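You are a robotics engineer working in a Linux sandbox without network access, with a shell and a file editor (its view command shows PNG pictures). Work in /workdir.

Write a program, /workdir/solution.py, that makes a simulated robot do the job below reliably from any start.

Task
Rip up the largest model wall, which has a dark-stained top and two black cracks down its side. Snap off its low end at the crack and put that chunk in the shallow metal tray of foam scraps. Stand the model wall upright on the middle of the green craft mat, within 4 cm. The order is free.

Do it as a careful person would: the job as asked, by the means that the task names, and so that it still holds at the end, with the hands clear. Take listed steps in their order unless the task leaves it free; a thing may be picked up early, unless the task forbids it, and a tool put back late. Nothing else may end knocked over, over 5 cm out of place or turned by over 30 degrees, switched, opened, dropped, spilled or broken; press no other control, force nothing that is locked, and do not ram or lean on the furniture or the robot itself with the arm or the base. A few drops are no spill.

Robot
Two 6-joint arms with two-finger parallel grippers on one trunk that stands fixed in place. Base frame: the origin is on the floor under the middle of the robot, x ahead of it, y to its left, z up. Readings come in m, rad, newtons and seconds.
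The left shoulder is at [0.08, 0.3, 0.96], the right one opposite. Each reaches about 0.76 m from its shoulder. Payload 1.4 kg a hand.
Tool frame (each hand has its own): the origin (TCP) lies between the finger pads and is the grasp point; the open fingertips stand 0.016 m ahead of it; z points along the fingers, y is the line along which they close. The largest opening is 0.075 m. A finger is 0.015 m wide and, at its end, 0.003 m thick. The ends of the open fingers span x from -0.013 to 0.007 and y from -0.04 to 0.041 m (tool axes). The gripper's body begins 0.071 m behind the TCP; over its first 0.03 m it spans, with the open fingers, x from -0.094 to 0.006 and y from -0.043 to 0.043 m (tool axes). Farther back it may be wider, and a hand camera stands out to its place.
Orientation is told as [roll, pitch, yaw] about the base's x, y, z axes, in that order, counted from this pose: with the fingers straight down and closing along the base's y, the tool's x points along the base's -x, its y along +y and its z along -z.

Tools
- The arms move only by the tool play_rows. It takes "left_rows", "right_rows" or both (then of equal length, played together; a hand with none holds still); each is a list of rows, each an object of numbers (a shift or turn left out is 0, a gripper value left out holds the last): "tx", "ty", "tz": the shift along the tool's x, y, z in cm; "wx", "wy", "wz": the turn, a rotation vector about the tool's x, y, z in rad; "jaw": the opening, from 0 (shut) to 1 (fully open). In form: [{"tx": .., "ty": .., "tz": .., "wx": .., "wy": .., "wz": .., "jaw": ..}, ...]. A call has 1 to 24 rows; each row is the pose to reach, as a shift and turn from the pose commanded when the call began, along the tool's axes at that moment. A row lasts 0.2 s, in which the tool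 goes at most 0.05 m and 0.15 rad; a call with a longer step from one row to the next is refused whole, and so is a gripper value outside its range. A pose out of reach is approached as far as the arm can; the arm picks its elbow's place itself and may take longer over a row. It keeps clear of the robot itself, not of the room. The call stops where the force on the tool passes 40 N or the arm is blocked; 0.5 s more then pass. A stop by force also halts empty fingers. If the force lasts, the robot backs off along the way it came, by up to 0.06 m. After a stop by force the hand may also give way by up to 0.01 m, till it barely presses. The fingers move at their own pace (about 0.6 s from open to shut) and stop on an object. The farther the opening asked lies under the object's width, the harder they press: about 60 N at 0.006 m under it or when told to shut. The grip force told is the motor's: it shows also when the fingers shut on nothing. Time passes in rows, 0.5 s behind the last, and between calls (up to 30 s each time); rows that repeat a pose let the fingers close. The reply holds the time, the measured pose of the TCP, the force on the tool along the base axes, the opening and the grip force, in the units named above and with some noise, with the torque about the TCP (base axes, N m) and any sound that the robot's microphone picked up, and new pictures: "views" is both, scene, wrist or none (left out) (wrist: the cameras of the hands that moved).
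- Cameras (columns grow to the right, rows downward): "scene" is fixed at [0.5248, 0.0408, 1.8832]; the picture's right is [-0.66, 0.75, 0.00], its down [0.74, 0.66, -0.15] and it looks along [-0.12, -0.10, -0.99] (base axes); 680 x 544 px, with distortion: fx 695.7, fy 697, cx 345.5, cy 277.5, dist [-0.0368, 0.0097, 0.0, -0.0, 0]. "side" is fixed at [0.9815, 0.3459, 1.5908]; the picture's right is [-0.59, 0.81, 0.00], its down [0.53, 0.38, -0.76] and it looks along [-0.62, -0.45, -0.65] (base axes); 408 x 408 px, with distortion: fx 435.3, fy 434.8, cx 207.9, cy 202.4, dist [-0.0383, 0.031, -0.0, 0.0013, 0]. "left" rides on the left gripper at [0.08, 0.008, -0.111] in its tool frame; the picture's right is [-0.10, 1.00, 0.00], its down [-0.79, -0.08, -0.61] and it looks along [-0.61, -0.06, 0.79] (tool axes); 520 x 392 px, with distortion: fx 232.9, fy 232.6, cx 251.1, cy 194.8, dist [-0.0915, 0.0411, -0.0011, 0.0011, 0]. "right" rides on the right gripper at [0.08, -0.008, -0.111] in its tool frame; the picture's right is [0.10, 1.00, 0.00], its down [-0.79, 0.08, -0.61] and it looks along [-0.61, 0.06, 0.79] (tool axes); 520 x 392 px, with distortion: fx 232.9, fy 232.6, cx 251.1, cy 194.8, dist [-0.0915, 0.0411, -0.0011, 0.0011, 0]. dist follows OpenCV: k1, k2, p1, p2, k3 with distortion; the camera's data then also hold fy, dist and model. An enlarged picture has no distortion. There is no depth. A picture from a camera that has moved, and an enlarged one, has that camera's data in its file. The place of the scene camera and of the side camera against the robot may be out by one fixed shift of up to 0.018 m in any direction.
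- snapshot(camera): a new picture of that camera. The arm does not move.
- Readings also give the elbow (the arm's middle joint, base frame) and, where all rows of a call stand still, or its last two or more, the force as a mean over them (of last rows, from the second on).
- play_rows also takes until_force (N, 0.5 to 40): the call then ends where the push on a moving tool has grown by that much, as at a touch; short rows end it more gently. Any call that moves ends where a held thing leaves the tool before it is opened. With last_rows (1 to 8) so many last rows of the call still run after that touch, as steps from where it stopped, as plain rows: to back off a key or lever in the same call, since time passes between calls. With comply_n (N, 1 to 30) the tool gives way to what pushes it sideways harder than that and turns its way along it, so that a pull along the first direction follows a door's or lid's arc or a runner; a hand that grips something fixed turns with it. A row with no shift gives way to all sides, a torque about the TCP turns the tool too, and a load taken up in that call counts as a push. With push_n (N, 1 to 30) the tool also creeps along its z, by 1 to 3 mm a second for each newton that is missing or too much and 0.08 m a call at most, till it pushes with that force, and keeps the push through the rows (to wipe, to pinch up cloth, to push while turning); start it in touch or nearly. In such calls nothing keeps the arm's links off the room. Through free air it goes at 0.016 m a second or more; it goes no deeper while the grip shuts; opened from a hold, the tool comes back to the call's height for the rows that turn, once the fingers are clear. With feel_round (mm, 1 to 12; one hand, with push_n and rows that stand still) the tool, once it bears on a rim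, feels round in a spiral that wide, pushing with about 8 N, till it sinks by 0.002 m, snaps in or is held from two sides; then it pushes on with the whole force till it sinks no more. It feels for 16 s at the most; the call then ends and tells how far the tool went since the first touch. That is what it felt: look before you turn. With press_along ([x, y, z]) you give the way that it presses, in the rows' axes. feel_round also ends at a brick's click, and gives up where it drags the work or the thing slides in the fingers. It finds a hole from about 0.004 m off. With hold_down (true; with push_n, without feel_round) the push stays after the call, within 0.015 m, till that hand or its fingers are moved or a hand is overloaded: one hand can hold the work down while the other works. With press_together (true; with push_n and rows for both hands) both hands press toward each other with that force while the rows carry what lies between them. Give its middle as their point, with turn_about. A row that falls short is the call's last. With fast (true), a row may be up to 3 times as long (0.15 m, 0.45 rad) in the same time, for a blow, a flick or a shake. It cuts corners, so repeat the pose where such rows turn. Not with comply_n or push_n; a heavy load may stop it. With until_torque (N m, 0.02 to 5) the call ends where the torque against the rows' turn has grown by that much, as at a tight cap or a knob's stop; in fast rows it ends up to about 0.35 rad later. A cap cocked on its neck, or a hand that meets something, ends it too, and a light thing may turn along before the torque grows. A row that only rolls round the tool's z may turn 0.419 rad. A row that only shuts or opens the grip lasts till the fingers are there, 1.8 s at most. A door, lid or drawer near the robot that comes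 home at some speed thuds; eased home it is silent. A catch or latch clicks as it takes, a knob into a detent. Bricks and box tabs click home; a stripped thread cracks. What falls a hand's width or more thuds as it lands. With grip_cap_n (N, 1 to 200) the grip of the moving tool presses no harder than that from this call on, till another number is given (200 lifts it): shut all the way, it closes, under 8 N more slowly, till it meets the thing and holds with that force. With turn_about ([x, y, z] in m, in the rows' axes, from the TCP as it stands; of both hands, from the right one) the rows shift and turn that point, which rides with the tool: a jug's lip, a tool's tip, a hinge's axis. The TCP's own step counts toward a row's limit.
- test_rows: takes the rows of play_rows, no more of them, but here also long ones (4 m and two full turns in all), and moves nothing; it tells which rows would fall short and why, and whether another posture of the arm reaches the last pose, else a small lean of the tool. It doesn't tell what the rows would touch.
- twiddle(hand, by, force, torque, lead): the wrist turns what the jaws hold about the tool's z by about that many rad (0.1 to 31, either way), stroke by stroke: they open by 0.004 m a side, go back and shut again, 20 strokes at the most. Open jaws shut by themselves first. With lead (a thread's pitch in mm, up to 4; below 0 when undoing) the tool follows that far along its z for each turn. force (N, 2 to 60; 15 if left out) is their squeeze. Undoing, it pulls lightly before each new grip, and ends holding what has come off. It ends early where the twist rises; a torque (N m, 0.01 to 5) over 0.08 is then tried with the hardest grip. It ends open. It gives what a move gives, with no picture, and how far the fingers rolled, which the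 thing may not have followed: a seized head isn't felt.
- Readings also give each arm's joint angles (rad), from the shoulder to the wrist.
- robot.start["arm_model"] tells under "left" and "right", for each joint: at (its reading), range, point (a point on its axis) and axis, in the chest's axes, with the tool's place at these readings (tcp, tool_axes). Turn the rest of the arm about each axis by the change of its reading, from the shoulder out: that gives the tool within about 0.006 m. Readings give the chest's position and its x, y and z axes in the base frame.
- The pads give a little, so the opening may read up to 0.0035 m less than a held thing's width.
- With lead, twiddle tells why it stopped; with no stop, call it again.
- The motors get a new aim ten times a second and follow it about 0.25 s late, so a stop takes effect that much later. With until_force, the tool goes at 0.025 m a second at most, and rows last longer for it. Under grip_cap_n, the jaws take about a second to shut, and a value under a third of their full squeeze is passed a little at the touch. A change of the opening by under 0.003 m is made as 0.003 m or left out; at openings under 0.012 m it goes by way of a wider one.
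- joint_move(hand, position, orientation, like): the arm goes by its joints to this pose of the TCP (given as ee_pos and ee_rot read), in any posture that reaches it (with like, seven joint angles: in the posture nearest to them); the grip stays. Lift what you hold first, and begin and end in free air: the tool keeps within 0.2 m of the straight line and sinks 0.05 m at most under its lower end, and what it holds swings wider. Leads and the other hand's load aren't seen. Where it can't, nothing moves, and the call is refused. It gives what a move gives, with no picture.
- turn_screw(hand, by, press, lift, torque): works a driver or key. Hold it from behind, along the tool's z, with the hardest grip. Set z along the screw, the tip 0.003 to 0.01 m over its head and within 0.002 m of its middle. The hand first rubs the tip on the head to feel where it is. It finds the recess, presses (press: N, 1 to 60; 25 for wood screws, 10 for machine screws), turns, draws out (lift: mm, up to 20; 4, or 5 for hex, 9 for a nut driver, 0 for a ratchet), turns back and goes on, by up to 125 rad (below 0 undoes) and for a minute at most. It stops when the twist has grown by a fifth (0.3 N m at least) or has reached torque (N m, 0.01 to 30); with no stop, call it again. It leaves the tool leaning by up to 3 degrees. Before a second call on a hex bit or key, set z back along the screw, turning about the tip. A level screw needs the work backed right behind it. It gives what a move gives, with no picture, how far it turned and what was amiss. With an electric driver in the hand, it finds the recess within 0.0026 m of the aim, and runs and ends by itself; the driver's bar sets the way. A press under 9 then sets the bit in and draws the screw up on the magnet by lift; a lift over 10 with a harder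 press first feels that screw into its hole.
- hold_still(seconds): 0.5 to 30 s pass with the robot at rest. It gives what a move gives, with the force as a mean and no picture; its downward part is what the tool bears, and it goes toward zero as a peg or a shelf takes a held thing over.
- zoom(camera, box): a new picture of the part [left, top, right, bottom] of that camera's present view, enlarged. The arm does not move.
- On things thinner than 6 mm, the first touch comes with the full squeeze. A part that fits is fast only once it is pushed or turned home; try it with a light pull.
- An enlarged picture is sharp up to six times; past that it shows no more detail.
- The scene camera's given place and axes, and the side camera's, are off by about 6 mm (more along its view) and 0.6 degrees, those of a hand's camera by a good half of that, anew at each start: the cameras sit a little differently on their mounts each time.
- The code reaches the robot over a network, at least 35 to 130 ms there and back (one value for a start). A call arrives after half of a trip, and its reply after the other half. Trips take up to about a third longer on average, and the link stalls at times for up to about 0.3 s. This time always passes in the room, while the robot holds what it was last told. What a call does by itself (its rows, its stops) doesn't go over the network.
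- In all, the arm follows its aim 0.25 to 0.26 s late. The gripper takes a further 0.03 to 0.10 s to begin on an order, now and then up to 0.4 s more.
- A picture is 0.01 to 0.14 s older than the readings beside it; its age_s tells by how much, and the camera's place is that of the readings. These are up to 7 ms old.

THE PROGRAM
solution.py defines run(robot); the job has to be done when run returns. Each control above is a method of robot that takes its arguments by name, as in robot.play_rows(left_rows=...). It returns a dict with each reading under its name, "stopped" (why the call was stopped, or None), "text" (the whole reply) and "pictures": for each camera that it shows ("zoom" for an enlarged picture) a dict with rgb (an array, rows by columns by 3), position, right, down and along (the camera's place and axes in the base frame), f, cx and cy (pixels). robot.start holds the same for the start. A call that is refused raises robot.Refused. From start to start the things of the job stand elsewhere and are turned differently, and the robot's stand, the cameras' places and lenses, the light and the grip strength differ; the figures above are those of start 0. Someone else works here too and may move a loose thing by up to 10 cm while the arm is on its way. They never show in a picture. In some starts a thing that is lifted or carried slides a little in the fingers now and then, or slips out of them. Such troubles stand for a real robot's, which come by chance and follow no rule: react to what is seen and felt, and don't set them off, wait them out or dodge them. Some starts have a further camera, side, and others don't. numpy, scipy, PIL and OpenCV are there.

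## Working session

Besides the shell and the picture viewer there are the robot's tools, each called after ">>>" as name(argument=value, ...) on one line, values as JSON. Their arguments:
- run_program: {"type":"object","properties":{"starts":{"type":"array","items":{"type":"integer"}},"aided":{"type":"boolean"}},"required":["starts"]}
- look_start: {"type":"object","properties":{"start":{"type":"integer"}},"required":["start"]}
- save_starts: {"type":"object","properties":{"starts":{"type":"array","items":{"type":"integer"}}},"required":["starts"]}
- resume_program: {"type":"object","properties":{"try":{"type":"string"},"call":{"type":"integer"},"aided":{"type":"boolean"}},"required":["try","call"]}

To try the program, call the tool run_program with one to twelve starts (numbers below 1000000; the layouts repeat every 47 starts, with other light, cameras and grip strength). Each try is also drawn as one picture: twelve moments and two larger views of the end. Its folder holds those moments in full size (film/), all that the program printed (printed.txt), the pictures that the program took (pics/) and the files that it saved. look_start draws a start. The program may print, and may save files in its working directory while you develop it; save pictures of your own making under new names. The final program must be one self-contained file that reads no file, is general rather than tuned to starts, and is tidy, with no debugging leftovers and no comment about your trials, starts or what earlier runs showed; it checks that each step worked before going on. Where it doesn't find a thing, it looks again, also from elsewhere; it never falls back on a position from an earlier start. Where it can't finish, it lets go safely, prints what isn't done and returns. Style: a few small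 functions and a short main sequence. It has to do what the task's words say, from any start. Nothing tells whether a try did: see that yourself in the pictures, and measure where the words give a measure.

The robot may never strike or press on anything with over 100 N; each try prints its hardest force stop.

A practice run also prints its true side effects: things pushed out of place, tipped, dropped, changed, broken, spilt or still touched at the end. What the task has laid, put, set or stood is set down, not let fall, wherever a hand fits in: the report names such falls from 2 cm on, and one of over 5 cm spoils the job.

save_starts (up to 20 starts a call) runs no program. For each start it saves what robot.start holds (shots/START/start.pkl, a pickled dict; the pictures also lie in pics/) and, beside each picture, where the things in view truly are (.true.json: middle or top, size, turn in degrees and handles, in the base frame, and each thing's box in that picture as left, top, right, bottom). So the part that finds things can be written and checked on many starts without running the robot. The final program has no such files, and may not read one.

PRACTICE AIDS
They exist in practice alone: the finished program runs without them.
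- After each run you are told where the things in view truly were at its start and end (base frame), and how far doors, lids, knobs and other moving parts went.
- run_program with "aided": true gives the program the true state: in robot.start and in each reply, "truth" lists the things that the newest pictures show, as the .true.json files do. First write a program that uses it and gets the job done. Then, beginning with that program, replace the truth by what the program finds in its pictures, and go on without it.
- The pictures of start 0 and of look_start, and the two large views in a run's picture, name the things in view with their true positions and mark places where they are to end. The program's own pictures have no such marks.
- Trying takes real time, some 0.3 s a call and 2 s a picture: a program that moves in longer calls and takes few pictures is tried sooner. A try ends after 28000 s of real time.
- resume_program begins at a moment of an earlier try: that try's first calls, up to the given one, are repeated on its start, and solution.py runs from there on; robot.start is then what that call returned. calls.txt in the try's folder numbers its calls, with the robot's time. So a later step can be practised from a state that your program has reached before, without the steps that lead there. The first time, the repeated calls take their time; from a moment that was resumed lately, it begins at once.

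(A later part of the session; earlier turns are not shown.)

```bash
cd /workdir && cat dev/job11.py
```

```text
# ---------------------------------------------------------------- the job

HOVER, CLEAR, LIFT = 0.08, 0.045, 0.043
# From the mat's middle: where both hands can work on the wall, and where it is to end.
SPOT, SPOT_YAW, MIDDLE = np.array([-0.142, 0.10, 0]), deg(273), np.array([0.005, -0.004, 0])
# How far a pose of the wall may be off (three shifts, three turns).
ON_MAT = (0.01, 0.01, 0.0005, 0.01, 0.01, 0.15)
FIRST_LOOK = (0.015, 0.015, 0.015, 0.05, 0.05, 0.1)
NEXT_LOOK = (0.002, 0.002, 0.002, 0.02, 0.02, 0.03)
# Tin, cord, dryer, bottles, small wall and cup: x and y from the mat's middle, radius, height.
CLUTTER = np.array([(0.016, 0.219, 0.03, 0.077), (-0.03, -0.09, 0.06, 0.03), (-0.072, -0.165, 0.025, 0.05),
                    (-0.03, -0.27, 0.08, 0.075), (-0.16, 0.535, 0.05, 0.1), (-0.04, 0.53, 0.05, 0.06),
                    (0.09, 0.41, 0.04, 0.08)])
# The hand's camera and the lowest corners of its body: place in the tool frame, radius.
HAND_PARTS = np.array([(0.08, 0, -0.111, 0.022), (0.006, 0.043, -0.071, 0.005), (0.006, -0.043, -0.071, 0.005)])
# Grasps in the wall's frame: the point to carry it by, the hand that holds it down, the hand before its low end.
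CARRY = (0.005, 0, 0.043)
HOLD = tool_pose([-0.02, 0, 0.031], 0, deg(45))
PINCH = tool_pose([-0.097, 0, 0.022], np.pi, deg(45))
def show(tag, T):  # DEBUG
    print(tag, (T[:3, 3] * 1e3).round().astype(int), np.degrees(Rotation.from_matrix(T[:3, :3]).as_euler('xyz')).round().astype(int))  # DEBUG


class Job:
    """The arms and what is known about the bench, in the fixed camera's places."""

    def __init__(self, robot):
        self.robot, self.readings = robot, dict(robot.start, loose=False)
        self.arms = self.right, self.left = Arm(robot, "right", self.readings), Arm(robot, "left", self.readings)
        self.mat = self.tray = self.wall = self.chunk = None
        self.snapped = self.has_chunk = False
        self.album = []  # pictures in which the chunk lies nowhere, each with the wall's pose
        self.ways_tried = []  # ways to take the wall that have not moved it yet

    @property
    def skin(self):
        return wall_skin(whole=not self.snapped)

    def keep(self, pic):
        if self.has_chunk or not self.readings["loose"]:
            self.album.append((pic, self.wall))


def views(job):
    """Pictures of the bench from one place after another, with the arms out of the way."""
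    free = [job.right] if job.has_chunk else job.arms
    for arm in free:
        arm.park()
    for camera in ("scene", "side"):
        if camera in job.robot.start["pictures"]:
            yield job.robot.snapshot(camera=camera)["pictures"][camera]
    for arm, y in zip(free, (-0.12, 0.12)):
        arm.go(tool_pose([0.38, y, 1.03], np.pi, deg(25)), step=0.04)
        pic = arm.look()
        arm.park()
        yield pic


def find(job, name, see, enough):
    """The pose of a thing, and the first view that shows it well enough."""
    for pic in views(job):
        score, pose = see(pic)
        show(f'{name} {score:.2f}', pose)  # DEBUG
        if score > enough:
            return pose, pic
    raise Mishap(f"the {name} is not in sight")


def find_mat(job):
    job.mat = find(job, "mat", see_mat, 0.25)[0][:3, 3]


def find_wall(job):
    def see(pic):
        poses = [standing(job.mat + [-0.05, 0.08, 0], yaw) for yaw in deg(np.arange(0, 360, 6))]
        return best(fit(pic, T, ON_MAT, job.skin) for T in search(pic, poses, 0.3, job.skin)[:5])

    job.wall, pic = find(job, "wall", see, 0.7)
    job.keep(pic)
    return job.wall


def find_tray(job):
    near = np.r_[job.mat[:2] + [-0.05, 0.39], TRAY_RIM]
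    job.tray, pic = find(job, "tray", lambda pic: see_tray(pic, near, 0.2, deg(np.arange(0, 180, 4))), 0.68)
    job.keep(pic)
    return job.tray


def find_chunk(job, reach):
    """The loose chunk's pose, within reach of where it left the fingers."""
    def see(pic):
        at_start = [(old, job.album[0][1]) for old in job.robot.start["pictures"].values()]
        earlier = [old for old in job.album + at_start if np.allclose(old[0]["position"], pic["position"])]
        if not earlier:
            return 0, np.eye(4)
        return see_newcomer((pic, job.wall), earlier, np.r_[job.chunk[:2, 3], MAT_Z + 0.012], reach)

    job.chunk, _ = find(job, "chunk", see, 0.22)
    return job.chunk


def eye_wall(job, arm, wall, first=False):
    """The wall's pose as this arm's camera sees it."""
    pic, guesses, spreads = arm.look(), [wall], [NEXT_LOOK]
    if first:
        spreads.append(FIRST_LOOK)
        turns = [wall @ frame(rot(angle * UP), 0) for angle in (0, -0.1, 0.1)]
        shifts = [along * wall[:3, 0] + up * UP for along in (0, -0.03, 0.03) for up in (0, -0.018, 0.018)]
        guesses = [search(pic, [moved(T, shift) for T in turns], 0.05, job.skin)[0] for shift in shifts]
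    fits = (fit(pic, T, spread, job.skin) for T in guesses for spread in spreads)
    score, wall = max(fits, key=lambda found: found[0] + 1.5 * found[1][2, 2])  # upright poses are the likelier
    show(f'  {arm.side} eye {score:.2f}', wall)  # DEBUG
    check(score > (0.7 if first else 0.58), "the wall is not where it was")
    return wall


def eye_tray(arm, tray):
    """The tray's pose as this arm's camera sees it."""
    pic, yaws = arm.look(), yaw_of(tray) + deg(np.arange(-9, 10, 3))
    score, tray = best(see_tray(pic, tray[:3, 3] + dz * UP, 0.04, yaws) for dz in np.arange(-0.021, 0.022, 0.003))
    show(f'  tray eye {score:.2f}', tray)  # DEBUG
    check(score > 0.48, "the tray is not where it was")
    return tray


def holds(arm):
    """Whether the fingers are shut on something as thick as the wall."""
    return 0.0325 < arm.opening < 0.041


def approach(job, arm, wall, grasp):
    """Hover over the wall that the fixed camera saw; gives its pose as this arm sees it."""
    arm.go(*(arm.above(moved(wall @ grasp, arm.offset), height) for height in (HOVER + 0.03, HOVER)), step=0.04)
    return eye_wall(job, arm, moved(wall, arm.offset), first=True)


def sight_grasp(job, arm, wall, grasp):
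    """The hand's pose at the grasp; also learns how this arm's places differ from the fixed camera's."""
    def hand_at(T):
        return frame(rot(yaw_of(T) * UP) @ grasp[:3, :3], carry(T, grasp[:3, 3]))

    seen = approach(job, arm, wall, grasp)
    if gap(seen, moved(wall, arm.offset)) > 0.02:
        check(gap(find_wall(job), wall) < 0.005, "the wall has been moved")
        arm.offset = seen[:3, 3] - wall[:3, 3]
        seen = approach(job, arm, wall, grasp)
    hover, camera_rise = arm.aim, grasp[2, :3] @ HAND_PARTS[0, :3]
    arm.go(arm.above(hand_at(seen), max(CLEAR, 0.072 - camera_rise)))
    try:
        seen = eye_wall(job, arm, seen)
    except Mishap:  # the near view may be too flat to tell
        arm.go(hover)
        seen = eye_wall(job, arm, seen)
    arm.offset = seen[:3, 3] - wall[:3, 3]
    return hand_at(seen)


def grip_wall(arm, hand):
    """Come down round the wall and close on it, lightly first so that it squares itself."""
    arm.go(arm.above(hand, CLEAR))
    arm.settle(hand, 0.004)
    arm.grip(0, LIGHT)
    arm.grip(0)
    check(holds(arm), "the fingers missed the wall")


def can(job, arm, hand, margin=0.15):
    """Whether the arm reaches this pose, and can lift from it, with its hand clear of the tall things round the mat."""
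    parts = carry(hand, HAND_PARTS[:, :3]) - job.mat
    beside = np.linalg.norm(parts[:, None, :2] - CLUTTER[:, :2], axis=-1) - CLUTTER[:, 2]
    room = np.maximum(beside, parts[:, 2:] - CLUTTER[:, 3]) - HAND_PARTS[:, 3:]
    hand = moved(hand, arm.offset)
    return room.min() > 0.01 and arm.slack(hand) > margin and arm.slack(moved(hand, LIFT * UP)) > margin - 0.1


def plan_move(job, wall, goal):
    """The arm, its grasp on the wall and the hand's last pose that leave the wall most nearly at the goal."""
    # The wall squares itself to fingers that close on it a little askew or leaning, and drops flat as they open.
    leans = deg([0, 7, -7, 14, -14, 22, -22])
    takes = sorted((4 * np.hypot(yaw, 3 * lean), yaw, lean) for yaw in deg([0, 10, -10, 18, -18]) for lean in leans)
    amiss = apart(yaw_of(wall), yaw_of(goal)) - deg(10) if gap(wall, goal) < 0.025 else np.pi
    puts = sorted((min(6 * abs(miss), 2 + abs(miss)) + 4 * abs(lean), miss, lean)
                  for miss in deg(np.arange(-180, 180, 10)) for lean in leans[:5] if abs(miss) <= max(amiss, 0))

    def cheapest(arm, hands):
        return next(((cost, hand) for cost, hand in hands if can(job, arm, hand)), None)

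    options = []
    for way in itertools.product(job.arms, (0, np.pi), deg([15, 30, 45, 55])):
        arm, side, tilt = way
        take = cheapest(arm, ((cost, wall @ tool_pose(CARRY, side + yaw, tilt, lean)) for cost, yaw, lean in takes))
        put = take and cheapest(arm, ((cost, standing(goal[:3, 3], yaw_of(goal) + miss)
                                       @ tool_pose(CARRY, side, tilt, lean)) for cost, miss, lean in puts))
        if put:
            strain = 0.1 * abs(tilt - deg(35)) + 0.2 * max(0, 0.5 - arm.slack(moved(put[1], arm.offset)))
            cost = take[0] + put[0] + strain + (arm is job.left) + job.ways_tried.count(way) // 2
            options.append((-cost, way, np.linalg.inv(wall) @ take[1], put[1]))
    check(options, "the wall is out of reach")
    _, way, grasp, put = best(options)
    job.ways_tried.append(way)
    print('plan', way[0].side, np.degrees(way[1:]).round().astype(int), '%.2f' % _, 'take lean %.0f askew %.0f put lean %.0f heading %.0f' % tuple(np.degrees([np.arcsin(grasp[2, 1]), np.arcsin(grasp[0, 1]), np.arcsin(put[2, 1]), yaw_of(put)])))  # DEBUG
    return way[0], grasp, put


def carry_wall(arm, put):
    """Up, across and down; the hand turns on the half of the way that is nearer to the robot."""
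    far = arm.aim if arm.aim[0, 3] > put[0, 3] else put
    halfway = frame(far[:3, :3], (arm.aim[:3, 3] + put[:3, 3]) / 2)
    arm.go(*(moved(T, LIFT * UP) for T in (arm.aim, halfway, put)), step=0.015, turn=0.1)
    print('   carried', ((arm.pose - put)[:3, 3] * 1e3).round())  # DEBUG
    arm.settle(moved(put, 0.038 * UP), 0.006)
    check(holds(arm), "the wall slipped out of the fingers")
    arm.touch_down(LIGHT)  # in a light grip the wall settles flat instead of bearing on its low end
    arm.grip(0.9)


def stand_wall(job, goal, leeway):
    """Pick and place the wall until it is seen standing at the goal."""
    for _ in range(6):
        wall = find_wall(job)
        if gap(wall, goal) < 0.02 and apart(yaw_of(wall), yaw_of(goal)) < leeway:
            return
        arm, grasp, put = plan_move(job, wall, goal)
        take = sight_grasp(job, arm, wall, grasp)
        if can(job, arm, wall @ grasp, 0.03) and can(job, arm, put, 0.03):  # now that the arm's offset is known
            grip_wall(arm, take)
            carry_wall(arm, moved(put, arm.offset))
            job.ways_tried.clear()
    raise Mishap("the wall does not come to stand in its place")


def pinch_low_end(job, wall):
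    """Creep up to the low end until the closing fingers catch its edge, and pinch it a step farther in."""
    arm, seen = job.left, approach(job, job.left, wall, PINCH)

    def catches(step):
        arm.grip(0.9)
        arm.go(moved(arm.aim, step * seen[:3, 0] + 0.5 * (pinch - arm.pose)[2, 3] * UP))
        arm.grip(0.39)
        print('  probe %.1f %.1f %.1f:' % tuple(1e3 * (np.linalg.inv(seen) @ arm.pose)[:3, 3]), arm.opening)  # DEBUG
        return holds(arm)

    for height in (0.055, 0.03, 0.015):
        arm.settle(over(arm.leaned(seen @ PINCH, seen[:3, 0]), height), 0.003)
        seen = eye_wall(job, arm, seen)
    pinch = arm.leaned(seen @ PINCH, seen[:3, 0])
    arm.settle(pinch, 0.003)
    arm.offset = seen[:3, 3] - wall[:3, 3]
    check(not all(catches(step) for step in (0, -0.008, -0.005, -0.005)), "the fingers don't clear the low end")
    check(any(catches(0.0025) for _ in range(16)) and catches(0.003), "the fingers missed the low end")
    arm.grip(0)
    return -seen[:3, 0]


def snap(job, outward):
    """Hold the wall down, lift the pinched end ever harder until it gives, and draw it away."""
    left, right = job.left, job.right
    pinch, hold, span, height = left.aim, right.aim, gap(left.pose, right.pose), left.pose[2, 3]
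    loads = [{left: left.loaded(force * (UP + 0.4 * outward), -0.02 * outward),
              right: right.loaded(-1.25 * force * UP, 0.02 * outward)} for force in range(5, 30, 2)]
    for load in loads:
        if job.readings["loose"] or left.pose[2, 3] > height + 0.025:
            break
        play_together(load, 3)
    print('  lifted', 3 + 2 * [l is load for l in loads].index(True), 'rise %.0f' % (1e3 * (left.pose[2, 3] - height)))  # DEBUG
    play_together({left: moved(pinch, 0.04 * outward + 0.015 * UP), right: hold}, 10)
    print('  drawn %.0f' % (1e3 * (gap(left.pose, right.pose) - span)), left.opening)  # DEBUG
    check(gap(left.pose, right.pose) > span + 0.02 and holds(left), "the low end did not come away")
    job.snapped = job.has_chunk = job.readings["loose"] = True


def snap_off_end(job):
    """Bring the wall to where both hands reach it, hold it with the right and snap its low end off with the left."""
    find_mat(job)
    if job.snapped:
        return
    for arm in job.arms:
        arm.look()  # a further view of its fingertips
    stand_wall(job, standing(job.mat + SPOT, SPOT_YAW), deg(12))
    with contextlib.suppress(Mishap):
        find_tray(job)  # while no arm hides it
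    squaring = turned(HOLD, (SPOT_YAW - yaw_of(job.wall)) * UP, HOLD[:3, 3])
    grip_wall(job.right, sight_grasp(job, job.right, job.wall, squaring))
    snap(job, pinch_low_end(job, standing(job.wall[:3, 3], SPOT_YAW)))
    job.right.grip(0.9)


def hand_for(job, thing, height, ahead, tilts):
    """A pose of the left hand at a thing, closing as nearly across it as the arm and the clutter allow."""
    ways = sorted(itertools.product(deg(np.arange(130, 271, 10)), deg(tilts)),
                  key=lambda way: abs(np.sin(way[0] - yaw_of(thing))) + way[1])
    hands = (tool_pose(np.r_[thing[:2, 3], height] + rot(side * UP) @ [ahead, 0, 0], side, tilt) for side, tilt in ways)
    hand = next((hand for hand in hands if can(job, job.left, hand)), None)
    check(hand is not None, "the left hand can't get there")
    show('hand', hand)  # DEBUG
    return hand


def in_tray(chunk, tray):
    return (np.abs(carry(np.linalg.inv(tray), chunk[:3, 3])[:2]) < np.array(TRAY_SIZE) / 2 + 0.004).all()


def pick_up(job, chunk):
    """Take the chunk from where it lies, with the fingertips right down on the bench."""
    arm = job.left
    hand = moved(hand_for(job, chunk, MAT_Z + 0.016, 0.006, [15, 25, 35, 45]), arm.offset)
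    arm.go(arm.above(hand, HOVER + 0.03), over(hand, CLEAR), step=0.04)
    arm.settle(moved(hand, 0.02 * UP), 0.004)
    arm.touch_down()
    arm.grip(0)
    print('  picked', arm.opening)  # DEBUG
    check(arm.laden and arm.opening < 0.05, "the fingers missed the chunk")
    job.has_chunk = True


def lay_in_tray(job):
    """Carry the chunk low over the bench and set it down in the tray; gives the tray's pose."""
    arm, height, lift = job.left, TRAY_FLOOR + 0.024, 0.04
    waiting = moved(tool_pose(np.r_[job.mat[:2] + [-0.15, 0.24], height + lift], np.pi, deg(45)), arm.offset)
    arm.go(moved(arm.aim, (waiting[2, 3] - arm.aim[2, 3]) * UP), waiting, step=0.015, turn=0.1)
    with contextlib.suppress(Mishap):  # if this arm hides the tray, its own camera checks the last sighting
        find_tray(job)
    tray = job.tray
    check(tray is not None, "the tray is not in sight")
    hand = hand_for(job, tray, height, 0.018, [25, 35, 45])
    arm.go(moved(hand, arm.offset + lift * UP), step=0.015, turn=0.1)
    hand = moved(hand, eye_tray(arm, moved(tray, arm.offset))[:3, 3] - tray[:3, 3])
    arm.go(moved(hand, 0.027 * UP))
    arm.settle(moved(hand, 0.016 * UP), 0.003)
    check(arm.laden, "the chunk slipped out of the fingers")
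    arm.touch_down()
    arm.grip(min(1, arm.opening / 0.075 + 0.15))
    job.has_chunk, job.chunk = False, tray
    return tray


def put_chunk_in_tray(job):
    """Lay the chunk in the tray; one that has dropped is fetched once the wall is out of the way."""
    check(job.snapped, "the low end is still on the wall")
    if not job.has_chunk:
        stand_on_middle(job)
        if in_tray(find_chunk(job, 0.35), find_tray(job)):
            return
        pick_up(job, job.chunk)
    tray = lay_in_tray(job)
    check(in_tray(find_chunk(job, 0.15), tray), "the chunk is not in the tray")


def stand_on_middle(job):
    check(job.mat is not None, "the mat has not been found")
    stand_wall(job, standing(job.mat + MIDDLE, np.pi), np.pi)


def let_go(job, keep_chunk):
    """Set down whatever the hands hold and take them away."""
    if job.has_chunk or not job.snapped:
        job.chunk = (job.left if job.left.opening < 0.05 else job.right).pose
    job.snapped = job.snapped or job.readings["loose"]
    job.has_chunk = job.has_chunk and keep_chunk and job.left.laden
    arms = [job.right] if job.has_chunk else [job.left, job.right]
    for arm in arms:
        with contextlib.suppress(Mishap, job.robot.Refused):
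            if arm.laden:
                arm.touch_down(LIGHT)
        with contextlib.suppress(Mishap, job.robot.Refused):
            arm.grip(0.8 if arm.opening < 0.06 else 1)
    for arm in arms:
        with contextlib.suppress(Mishap, job.robot.Refused):
            arm.park()


def attempt(job, step, wording):
    """Do a step, starting it afresh after a mishap."""
    for tries_left in (4, 3, 2, 1, 0):
        try:
            return step(job)
        except (Mishap, job.robot.Refused) as trouble:
            print(f"Trouble: {trouble}")
            let_go(job, keep_chunk=tries_left > 2)
    print(f"Not done: {wording}")


def run(robot):
    job = Job(robot)
    attempt(job, snap_off_end, "snapping the low end off the wall")
    attempt(job, put_chunk_in_tray, "putting the chunk in the tray")
    attempt(job, stand_on_middle, "standing the wall on the middle of the mat")
```

```bash
cd /workdir && cat dev/head.py && cat dev/body.py
```

```text
"""Snap the low end off the model wall, put it in the scrap tray, stand the wall on the mat's middle."""
import contextlib
import functools
import itertools
import re

import cv2
import numpy as np
from scipy.ndimage import gaussian_filter, map_coordinates
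from scipy.optimize import least_squares
from scipy.spatial.transform import Rotation

MAT_Z, MAT_SIZE = 0.863, (0.60, 0.45)
TRAY_FLOOR, TRAY_RIM, TRAY_SIZE = 0.864, 0.881, (0.12, 0.085)

# The wall's frame: origin under its middle, x towards the high end, z up. PROFILE (mm) runs from
# the foot of the low end over the top; STAINS and RELIEF (mm + 4) chart that strip.
PROFILE = np.array([(-71, 0), (-68, 16), (-62, 30), (-41, 44), (-22, 52), (16, 58), (46, 53), (58, 46)])
LOW_END_COLUMNS = 18
# Outline of a fingertip (tool frame, mm, y counted from the pad): from, to, way into the finger.
FINGERTIP = [((6, 0, 15.5), (-2, 0, 16), (0, 1, 0)), ((-3, -0.2, 15), (-25, 0.6, -6), (0, 1, 0)),
             ((7, 3.5, 14), (7, 6, 0), (0, -1, 0)), ((7.4, 0.8, 16.4), (7.4, 1.8, 16.4), (-0.7, 0, -0.7))]
# The joints that move, and their stiffness (N m / rad).
JOINTS, STIFFNESS = [0, 1, 3, 4, 5, 6], np.array([80, 80, 80, 10, 10, 10])
LIGHT, FIRM = 8, 200  # limits of the grip (N)
FINGERS_DOWN = np.diag([-1.0, 1.0, -1.0])
UP = np.array([0.0, 0.0, 1.0])
deg = np.radians


class Mishap(Exception):
    """A step did not go as it should."""


def check(condition, trouble):
    if not condition:
        raise Mishap(trouble)


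# ---------------------------------------------------------------- geometry

def rot(vector):
    return cv2.Rodrigues(np.array(vector, float))[0]


def rotvec(R):
    return Rotation.from_matrix(R).as_rotvec()


def frame(R, p):
    T = np.eye(4)
    T[:3, :3], T[:3, 3] = R, p
    return T


def moved(T, shift):
    return frame(T[:3, :3], T[:3, 3] + shift)


def turned(T, vector, about):
    return frame(rot(vector), about - rot(vector) @ about) @ T


def carry(T, points):
    return np.asarray(points) @ T[:3, :3].T + T[:3, 3]


def unit(v):
    return v / np.linalg.norm(v, axis=-1, keepdims=True)


def gap(A, B):
    return np.linalg.norm(A[:3, 3] - B[:3, 3])


def yaw_of(T):
    return np.arctan2(T[1, 0], T[0, 0]) % (2 * np.pi)


def apart(a, b):
    return abs((a - b + np.pi) % (2 * np.pi) - np.pi)


def standing(place, yaw):
    return frame(rot(yaw * UP), [place[0], place[1], MAT_Z])


def tool_pose(point, camera_side, tilt, lean=0.0):
    """Hand with its camera towards the heading camera_side, tilted back over that camera."""
    return frame(rot((camera_side - np.pi) * UP) @ rot([lean, 0, 0]) @ rot([0, -tilt, 0]) @ FINGERS_DOWN, point)


def over(hand, height):
    """The pose from which the hand comes down that height, slantwise in the plane of its fingers."""
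    across, along = hand[:3, 1], hand[:3, 2]
    way = unit(UP - across * across[2]) - along
    return moved(hand, height * way / way[2])


def swing_and_tip(A, B):
    """The turn from A to B, split so that the hand swings round with its camera on the robot's side."""
    swing = (yaw_of(B) - yaw_of(A)) * UP
    return swing, rotvec(rot(-swing) @ B[:3, :3] @ A[:3, :3].T)


def between(A, B, t):
    swing, tip = swing_and_tip(A, B)
    return frame(rot(swing * t) @ rot(tip * t) @ A[:3, :3], A[:3, 3] + (B - A)[:3, 3] * t)


def waypoints(A, B, step, turn):
    n = int(max(gap(A, B) / step, np.linalg.norm(swing_and_tip(A, B), axis=1).sum() / turn)) + 1
    return [between(A, B, t) for t in np.arange(1, n + 1) / n]


# ---------------------------------------------------------------- vision

def best(scored):
    return max(scored, key=lambda item: item[0])


def blur(image, sigma):
    return cv2.GaussianBlur(image, (0, 0), sigma, borderType=cv2.BORDER_REFLECT)


def pixel(pic, points):
    d = (points - pic["position"]) @ np.c_[pic["right"], pic["down"], pic["along"]]
    p = d[..., :2] / np.maximum(d[..., 2:], 1e-3)
    k1, k2 = pic.get("dist", (0, 0))[:2]
    r2 = np.minimum((p ** 2).sum(-1, keepdims=True), 2)
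    return p * (1 + k1 * r2 + k2 * r2 ** 2) * [pic["f"], pic.get("fy", pic["f"])] + [pic["cx"], pic["cy"]]


def sample(image, pic, points):
    """Image values at a grid of points in space; NaN outside the picture."""
    return cv2.remap(image, pixel(pic, points).astype(np.float32), None, cv2.INTER_LINEAR,
                     borderValue=(np.nan,) * 4)


def shades(pic, near, grain):
    """Log brightness, smoothed to a grain given in metres at the point near."""
    grey = cv2.cvtColor(pic["rgb"], cv2.COLOR_RGB2GRAY).astype(np.float32)
    return blur(np.log(grey + 12), max(0.3, pic["f"] * grain / np.linalg.norm(near - pic["position"])))


def chart(text, scale):
    return np.array([[scale.index(c) for c in line[1:-1]] for line in text.strip().splitlines()], float)


@functools.cache
def wall_skin(whole):
    """Points, normals and brightness of the wall's top, with or without its low end."""
    shade, relief = -chart(STAINS, " .:-=+*%#@"), chart(RELIEF, "0123456789") - 4
    rows, cols = shade.shape
    run = np.r_[0, np.cumsum(np.linalg.norm(np.diff(PROFILE, axis=0), axis=1))]
    x, z = (np.interp(np.linspace(1, run[-1], cols), run, c) for c in PROFILE.T)
    dx, dz = (gaussian_filter(np.gradient(c), 2) for c in (x, z))
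    normal = np.stack([-dz, 0 * x, dx], -1) / np.hypot(dx, dz)[:, None]
    at = np.meshgrid(*(np.linspace(0, a - 1, b) for a, b in zip(relief.shape, shade.shape)), indexing="ij")
    points = np.stack(np.broadcast_arrays(x, np.linspace(-17, 17, rows)[:, None], z), -1)
    points = (points + map_coordinates(relief, at, order=1)[..., None] * normal) / 1000
    first = 0 if whole else LOW_END_COLUMNS
    return points[:, first:], normal[first:], shade[:, first:]


def facing(pic, T, skin):
    """How squarely the camera sees each point of the skin."""
    points, normal, _ = skin
    return np.clip((unit(pic["position"] - carry(T, points)) * (normal @ T[:3, :3].T)).sum(-1) - 0.15, 0, 0.6)


def search(pic, poses, reach, skin, cell=0.0025, half=40):
    """Slide the skin over the picture in each of the poses; gives the shifted poses, best first."""
    points, _, shade = skin
    middle, eye, side = points.mean((0, 1)), pic["position"], 2 * half + 1
    centre = carry(poses[0], middle)
    ray = unit(centre - eye)
    across = unit(np.cross(pic["down"], ray))
    axes = np.array([across, np.cross(ray, across)])
    n = int(reach / cell) + half
    plane = centre + np.stack(np.meshgrid(*[np.arange(-n, n + 1) * cell] * 2), -1) @ axes
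    image = sample(shades(pic, centre, 0.4 * cell), pic, plane)
    seen, image = np.isfinite(image).astype(np.float32), np.nan_to_num(image)
    image = (image - blur(image, 3.5) / (blur(seen, 3.5) + 1e-6)) * seen
    found = []
    for T in poses:
        T = moved(T, centre - carry(T, middle))
        rays, weight = carry(T, points) - eye, facing(pic, T, skin)
        flat = rays / (rays @ ray)[..., None] @ axes.T * np.linalg.norm(centre - eye) / cell
        cells = (np.clip(np.round(flat).astype(int) + half, 0, side - 1) @ [1, side]).ravel()
        mask, pattern = (np.bincount(cells, v.ravel(), side ** 2).reshape(side, side).astype(np.float32)
                         for v in (weight, weight * shade))
        pattern, mask = pattern / (mask + 1e-6), np.minimum(mask, 0.5)
        pattern -= blur(pattern * mask, 3.5) / (blur(mask, 3.5) + 1e-6)
        energy = (cv2.filter2D(image ** 2, -1, mask) + 0.002 * mask.sum()) * (pattern ** 2 * mask).sum()
        score = (cv2.filter2D(image, -1, pattern * mask) / np.sqrt(energy + 1e-9))[half:-half, half:-half]
        i, j = np.unravel_index(score.argmax(), score.shape)
        way = plane[i + half, j + half] - eye
        found.append((score[i, j], moved(T, eye + way * (centre[2] - eye[2]) / way[2] - centre)))
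    return [T for _, T in sorted(found, key=lambda f: -f[0])]


def fit(pic, T, spread, skin):
    """Refine a pose that may be off by spread (three shifts, three turns); gives likeness and pose."""
    points, _, shade = skin
    centre = carry(T, points.mean((0, 1)))
    image, spread, p = shades(pic, centre, 0.0007), np.array(spread), np.zeros(6)

    def pose(p):
        return moved(turned(T, p[3:] * spread[3:], centre), p[:3] * spread[:3])

    def detail(values):
        sharp, broad = (blur(values * weight, s) / (blur(weight, s) + 1e-6) for s in (fine, 4.5))
        d = ((sharp - broad) * np.sqrt(weight)).ravel()
        return d / (np.linalg.norm(d) + 1e-9)

    def misfit(p):
        u, v = pixel(pic, carry(pose(p), points)).transpose(2, 0, 1)
        values = map_coordinates(image, [v, u], order=1, mode="nearest", output=float)
        return np.r_[detail(values) - model, 0.03 * p]

    for fine in (1.8, 0.6):
        weight = facing(pic, pose(p), skin) * np.isfinite(sample(image, pic, carry(pose(p), points)))
        model = detail(shade)
        p = least_squares(misfit, p, max_nfev=15, ftol=1e-4).x
    return (1 - 0.5 * (misfit(p)[:-6] ** 2).sum()) * min(1, weight.sum() / 100), pose(p)


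def plan_view(pic, centre, half, cell):
    """The picture as seen from straight above, on the centre's level: grid points and log colours."""
    steps = np.arange(-half, half, cell)
    grid = np.stack(np.broadcast_arrays(centre[0] + steps[None, :], centre[1] + steps[:, None], centre[2]), -1)
    grain = 0.4 * pic["f"] * cell / np.linalg.norm(pic["position"] - grid.mean((0, 1)))
    return grid, sample(blur(np.log(pic["rgb"].astype(np.float32) + 10), grain), pic, grid)


def rectangle(size, corner, cell, yaw):
    """Signed distance, in cells, from a rounded rectangle; negative inside."""
    n = int(np.hypot(*size) / 2 / cell) + 6
    xy = np.stack(np.meshgrid(*[np.arange(-n, n + 1) * cell] * 2), -1)
    q = np.abs(xy @ rot(yaw * UP)[:2, :2]) - (np.array(size) / 2 - corner)
    return (np.linalg.norm(np.maximum(q, 0), axis=-1) + np.minimum(q.max(-1), 0) - corner) / cell


def correlate(image, kernel):
    return cv2.filter2D(np.nan_to_num(image), -1, kernel, borderType=cv2.BORDER_CONSTANT)


def best_place(grid, score_at, yaws):
    """The score and pose where score_at(yaw) peaks."""
    scores = ((score_at(yaw), yaw) for yaw in yaws)
    return best((score.max(), frame(rot(yaw * UP), grid.reshape(-1, 3)[score.argmax()])) for score, yaw in scores)


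def see_mat(pic, cell=0.005):
    """The mat is the rectangle of its size that covers the most green and the least else."""
    grid, view = plan_view(pic, (0.6, -0.15, MAT_Z), 0.6, cell)
    green = view @ np.float32([-0.62, 1, -0.38])
    low, high = np.nanpercentile(green, [25, 85])
    vote = np.clip((green - (low + high) / 2) / (0.25 * (high - low)), -1, 1) * cell ** 2 / np.prod(MAT_SIZE)
    return best_place(grid, lambda yaw: correlate(vote, np.clip(0.5 - rectangle(MAT_SIZE, 0, cell, yaw), 0, 1)),
                      deg(np.arange(0, 180, 1.5)))


def see_tray(pic, near, reach, yaws, cell=0.002):
    """The tray is a rounded rectangle with a bright rim, bluer within than without."""
    grid, view = plan_view(pic, near, reach + 0.08, cell)
    ridge = np.tanh((view[..., 2] - blur(view[..., 2], 2)) / 0.12)
    slopes = np.array(np.gradient(blur(view @ np.float32([-0.8, 0, 1]), 1.5))) / 0.027
    slopes /= np.maximum(1, np.hypot(*slopes))

    def score_at(yaw):
        distance = rectangle(TRAY_SIZE, 0.011, cell, yaw)
        rim, edge = (np.maximum(0, 1 - np.abs(distance + inset)) for inset in (0.75, 0))
        outline = sum(correlate(s, n * edge) for s, n in zip(slopes, np.gradient(-distance)))
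        return (correlate(ridge, rim) / rim.sum() + outline / edge.sum()) / 2

    return best_place(grid, score_at, yaws)


def see_newcomer(now, earlier, near, reach, cell=0.002):
    """A chunk-sized spot that differs from all earlier pictures, soft shadows and the wall (given with each) aside."""
    def bare(pic, wall):
        grid, view = plan_view(pic, near, reach, cell)
        view[(np.abs(carry(np.linalg.inv(wall), grid)[..., :2]) < (0.085, 0.035)).all(-1)] = np.nan
        return grid, view

    grid, view = bare(*now)
    changes = [bare(*old)[1] - view for old in earlier]
    change = np.fmin.reduce([np.abs(c - blur(np.nan_to_num(c), 2.5)).mean(-1) for c in changes])
    change = np.clip(np.nan_to_num(change) / 0.06 - 0.7, 0, 1)
    radius = np.hypot(*np.mgrid[-28:29, -28:29]) * cell
    core, ring = radius < 0.015, np.abs(radius - 0.044) < 0.012
    nearness = np.maximum(0, 1 - np.linalg.norm(grid - near, axis=-1) / reach)
    score, spot = best_place(grid, lambda _: correlate(change, core / core.sum() - ring / ring.sum()) * nearness, [0])
    weight = change * (np.linalg.norm(grid - spot[:3, 3], axis=-1) < 0.032) + 1e-9
    dy, dx = np.nan_to_num(np.gradient(blur(view.mean(-1), 0.8)))
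    edges = (weight * np.hypot(dx, dy) ** 2 * np.exp(4j * np.arctan2(dy, dx))).sum()
    return score, standing(np.average(grid.reshape(-1, 3), 0, weight.ravel()), np.angle(edges) / 4)


def camera_shift(pics, hand, opening):
    """How far the fingertips appear from where they are read, in the tool frame."""
    t, points, inward = np.linspace(0, 1, 16)[:, None], [], []
    for side in (-1, 1):
        for a, b, n in np.array(FINGERTIP) / 1000 * [1, side, 1]:
            points.append(a + t * (b - a) + [0, side * opening / 2, 0])
            inward.append(0 * t + n)
    points, inward, shift = np.vstack(points), np.vstack(inward), np.zeros(3)
    image = np.mean([shades(pic, pic["position"] + 0.15 * pic["along"], 0.0003) for pic in pics], 0)
    for step, n, span in ((0.001, 14, 1.0), (0.00025, 6, 0.5)):
        tries = shift + np.stack(np.meshgrid(*[np.arange(-n, n + 1) * step] * 3), -1).reshape(-1, 1, 3)
        outer, inner = (sample(image, pics[-1], carry(hand, points + tries + k * inward)) for k in (-span, span))
        contrast = np.tanh(3 * np.nan_to_num(outer - inner)).mean(-1)
        shift = tries[contrast.argmax(), 0]
    return contrast.max(), shift


# ---------------------------------------------------------------- arms

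def play(paths, jaw=None, **options):
    """Play poses with one arm or both, listening for the low end to pop off or snap back; gives the rows played."""
    robot, readings = next((arm.robot, arm.readings) for arm in paths)
    for arm, path in paths.items():
        options[arm.side + "_rows"] = [
            dict(zip(("tx", "ty", "tz", "wx", "wy", "wz"), np.r_[100 * D[:3, 3], rotvec(D[:3, :3])].tolist()),
                 **({} if jaw is None else {"jaw": jaw})) for D in np.linalg.inv(arm.aim) @ path]
    reply = robot.play_rows(**options)
    if reply["stopped"] or "out of reach" in reply["text"] or "heard" in reply["text"]: print('   !!', reply['time_s'], [a.side for a in paths], [l[:160] for l in reply["text"].splitlines() if 'reach' in l or 'stopped' in l or 'heard' in l])  # DEBUG
    sounds = re.findall("pop|snap", reply["text"].partition("heard:")[2])
    readings.update(reply, loose=sounds[-1] == "pop" if sounds else readings["loose"])
    short = re.search(r"out of reach.*?row (\d+)", reply["text"])  # a row that falls short ends the call
    for arm in paths:
        arm.aim = arm.pose if short or reply["stopped"] else paths[arm][-1]
    check(not reply["stopped"], reply["stopped"])
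    return int(short[1]) if short else len(paths[arm])


def play_together(goals, rows):
    """Move both arms straight to their goals in so many rows, whatever they pull or press on."""
    play({arm: [between(arm.aim, goal, t) for t in np.arange(1, rows + 1) / rows] for arm, goal in goals.items()})


class Arm:
    """One arm: its kinematics, the pose last commanded (aim) and the latest readings."""

    def __init__(self, robot, side, readings):
        self.robot, self.side, self.readings = robot, side, readings
        model = readings["arm_model"][side]
        chest = frame(np.array(readings["chest axes"]).T, readings["chest position"])
        self.rest = np.array(model["at"])[JOINTS]
        self.low, self.high = np.array(model["range"])[JOINTS].T
        self.points = carry(chest, np.array(model["point"])[JOINTS])
        self.axes = unit(np.array(model["axis"])[JOINTS] @ chest[:3, :3].T)
        self.tool = chest @ frame(Rotation.from_matrix(np.array(model["tool_axes"]).T).as_matrix(), model["tcp"])
        self.aim = self.pose
        self.finger_views, self.eye_shift = [readings["pictures"][side]], np.zeros(3)
        self.offset = np.zeros(3)  # from where the fixed camera sees a thing to where this arm finds it

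    @property
    def pose(self):
        turn = Rotation.from_euler("xyz", self.readings[self.side + "_ee_rot"]).as_matrix()
        return frame(turn @ FINGERS_DOWN, self.readings[self.side + "_ee_pos"])

    @property
    def opening(self):
        return self.readings[self.side + "_gripper_width"]

    @property
    def laden(self):
        return self.opening > 0.003 and self.readings[self.side + "_finger_force"] > 3

    def chain(self, q):
        """The tool's pose and its Jacobian at these joint angles."""
        T, points, axes = np.eye(4), [], []
        for axis, point, angle in zip(self.axes, self.points, q - self.rest):
            points.append(carry(T, point))
            axes.append(T[:3, :3] @ axis)
            T = T @ turned(np.eye(4), axis * angle, point)
        T = T @ self.tool
        return T, np.c_[np.cross(axes, T[:3, 3] - points), axes].T

    def slack(self, goal):
        """The least room (rad) that any joint has left at the goal; negative if out of reach."""
        q, weight = self.rest, np.diag([1, 1, 1, 0.2, 0.2, 0.2])
        for _ in range(30):
            T, J = self.chain(q)
            miss = weight @ np.r_[goal[:3, 3] - T[:3, 3], cv2.Rodrigues(goal[:3, :3] @ T[:3, :3].T)[0].ravel()]
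            if np.linalg.norm(miss) < 0.001:
                return np.min(np.minimum(q - self.low, self.high - q) - [0, 0, 0.3, 0, 0, 0])
            J = weight @ J
            step = J.T @ np.linalg.solve(J @ J.T + 1e-4 * np.eye(6), miss)
            q = np.clip(q + step * min(1, 0.5 / np.abs(step).max()), self.low, self.high)
        return -1.0

    def loaded(self, force, lever):
        """The aim at which the soft joints, held where they are now, exert the force at that lever from the TCP."""
        q = np.array(self.readings[self.side + "_joint angles"])[JOINTS]
        T, J = self.chain(q)
        return self.chain(q + J.T @ np.r_[force, np.cross(lever, force)] / STIFFNESS)[0] @ np.linalg.inv(T) @ self.aim

    def above(self, goal, height):
        """A pose over the goal, leaned towards the shoulder as far as the arm needs to reach it."""
        hand = over(goal, height)
        axis = unit(np.cross(UP, self.points[0] - hand[:3, 3]))
        leaned = [turned(hand, angle * axis, hand[:3, 3]) for angle in deg([0, 5, 10, 15, 20])]
        return next((T for T in leaned if self.slack(T) > 0.08), leaned[-1])

    def leaned(self, goal, axis):
        """The goal, rolled about the axis and raised a little as far as the arm needs to reach it."""
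        hands = [moved(turned(goal, angle * axis, goal[:3, 3]), 0.02 * angle * UP) for angle in deg([0, 3, 6, 9, 12])]
        return next((T for T in hands if min(self.slack(T), self.slack(over(T, CLEAR))) > 0.2), hands[-1])

    def go(self, *goals, step=0.02, turn=0.12, jaw=None):
        """Move through free air, passing over waypoints that are out of reach."""
        path = [self.aim]
        for goal in goals:
            path += waypoints(path[-1], goal, step, turn)
        del path[0]
        while path:
            lead = waypoints(self.aim, path[0], step, turn)[:-1]
            del path[:max(1, play({self: (lead + path)[:24]}, jaw) - len(lead))]
        if gap(self.aim, self.pose) > 0.03:
            print('   !! resync', self.side, (self.pose[:3, 3] - self.aim[:3, 3]).round(3), self.readings[self.side + '_force'])  # DEBUG
            self.aim = self.pose
            check(gap(self.aim, goals[-1]) < 0.08, f"the {self.side} arm does not get where it is sent")
            play({self: waypoints(self.aim, goals[-1], step, turn)[:24]}, jaw)
            check(gap(self.aim, self.pose) < 0.03, f"the {self.side} arm does not get where it is sent")

    def settle(self, goal, within):
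        """Go to the goal and make up for the joints' friction until the hand is read there."""
        self.go(goal, step=0.012)
        for _ in range(6):
            aim = frame(goal[:3, :3] @ self.pose[:3, :3].T @ self.aim[:3, :3],
                        self.aim[:3, 3] + goal[:3, 3] - self.pose[:3, 3])
            if gap(self.pose, goal) < within or gap(aim, goal) > 0.02:
                return
            self.go(aim, step=0.012)

    def grip(self, jaw, squeeze=FIRM):
        play({self: [self.aim]}, jaw, grip_cap_n=squeeze)

    def touch_down(self, squeeze=FIRM):
        """Sink in short steps until the hand no longer follows, because it or its load rests on something."""
        heights = [self.pose[2, 3]]
        for _ in range(20):
            stalled = len(heights) > 2 and heights[-3] - heights[-1] < 0.004
            if heights[-1] - self.aim[2, 3] > (0.004 if stalled else 0.02):
                break
            play({self: [moved(self.aim, -0.005 * UP)]}, grip_cap_n=squeeze)
            heights.append(self.pose[2, 3])
        print('   sink', (np.diff(heights) * 1e3).round().astype(int), 'lag %.0f' % (1e3 * (heights[-1] - self.aim[2, 3])), self.readings[self.side + '_force'][2], self.readings[self.side + '_finger_force'], self.readings['time_s'])  # DEBUG

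    def park(self):
        """Draw the open hand up and back, out of the cameras' view of the bench."""
        goal = tool_pose([0.30, 0.36 if self.side == "left" else -0.36, 1.03], np.pi, deg(25))
        if gap(self.aim, goal) > 0.03:
            rise = max(0, 0.99 - self.pose[2, 3])
            self.go(self.above(self.aim, min(rise, CLEAR)), self.above(self.aim, rise))
            self.go(goal, step=0.04, jaw=1)

    def look(self):
        """A picture from the hand's camera, placed so that it agrees with the fingertips."""
        self.readings.update(self.robot.snapshot(camera=self.side))
        pic = self.readings["pictures"][self.side]
        if len(self.finger_views) < 4 and self.opening > 0.073:
            self.finger_views.append(pic)
            if len(self.finger_views) > 2:
                clarity, shift = camera_shift(self.finger_views, self.pose, self.opening)
                print(f'   cal {self.side} {clarity:.2f}', shift * 1e3)  # DEBUG
                self.eye_shift = shift if clarity > 0.6 else self.eye_shift
        return dict(pic, position=pic["position"] - self.pose[:3, :3] @ self.eye_shift)
```

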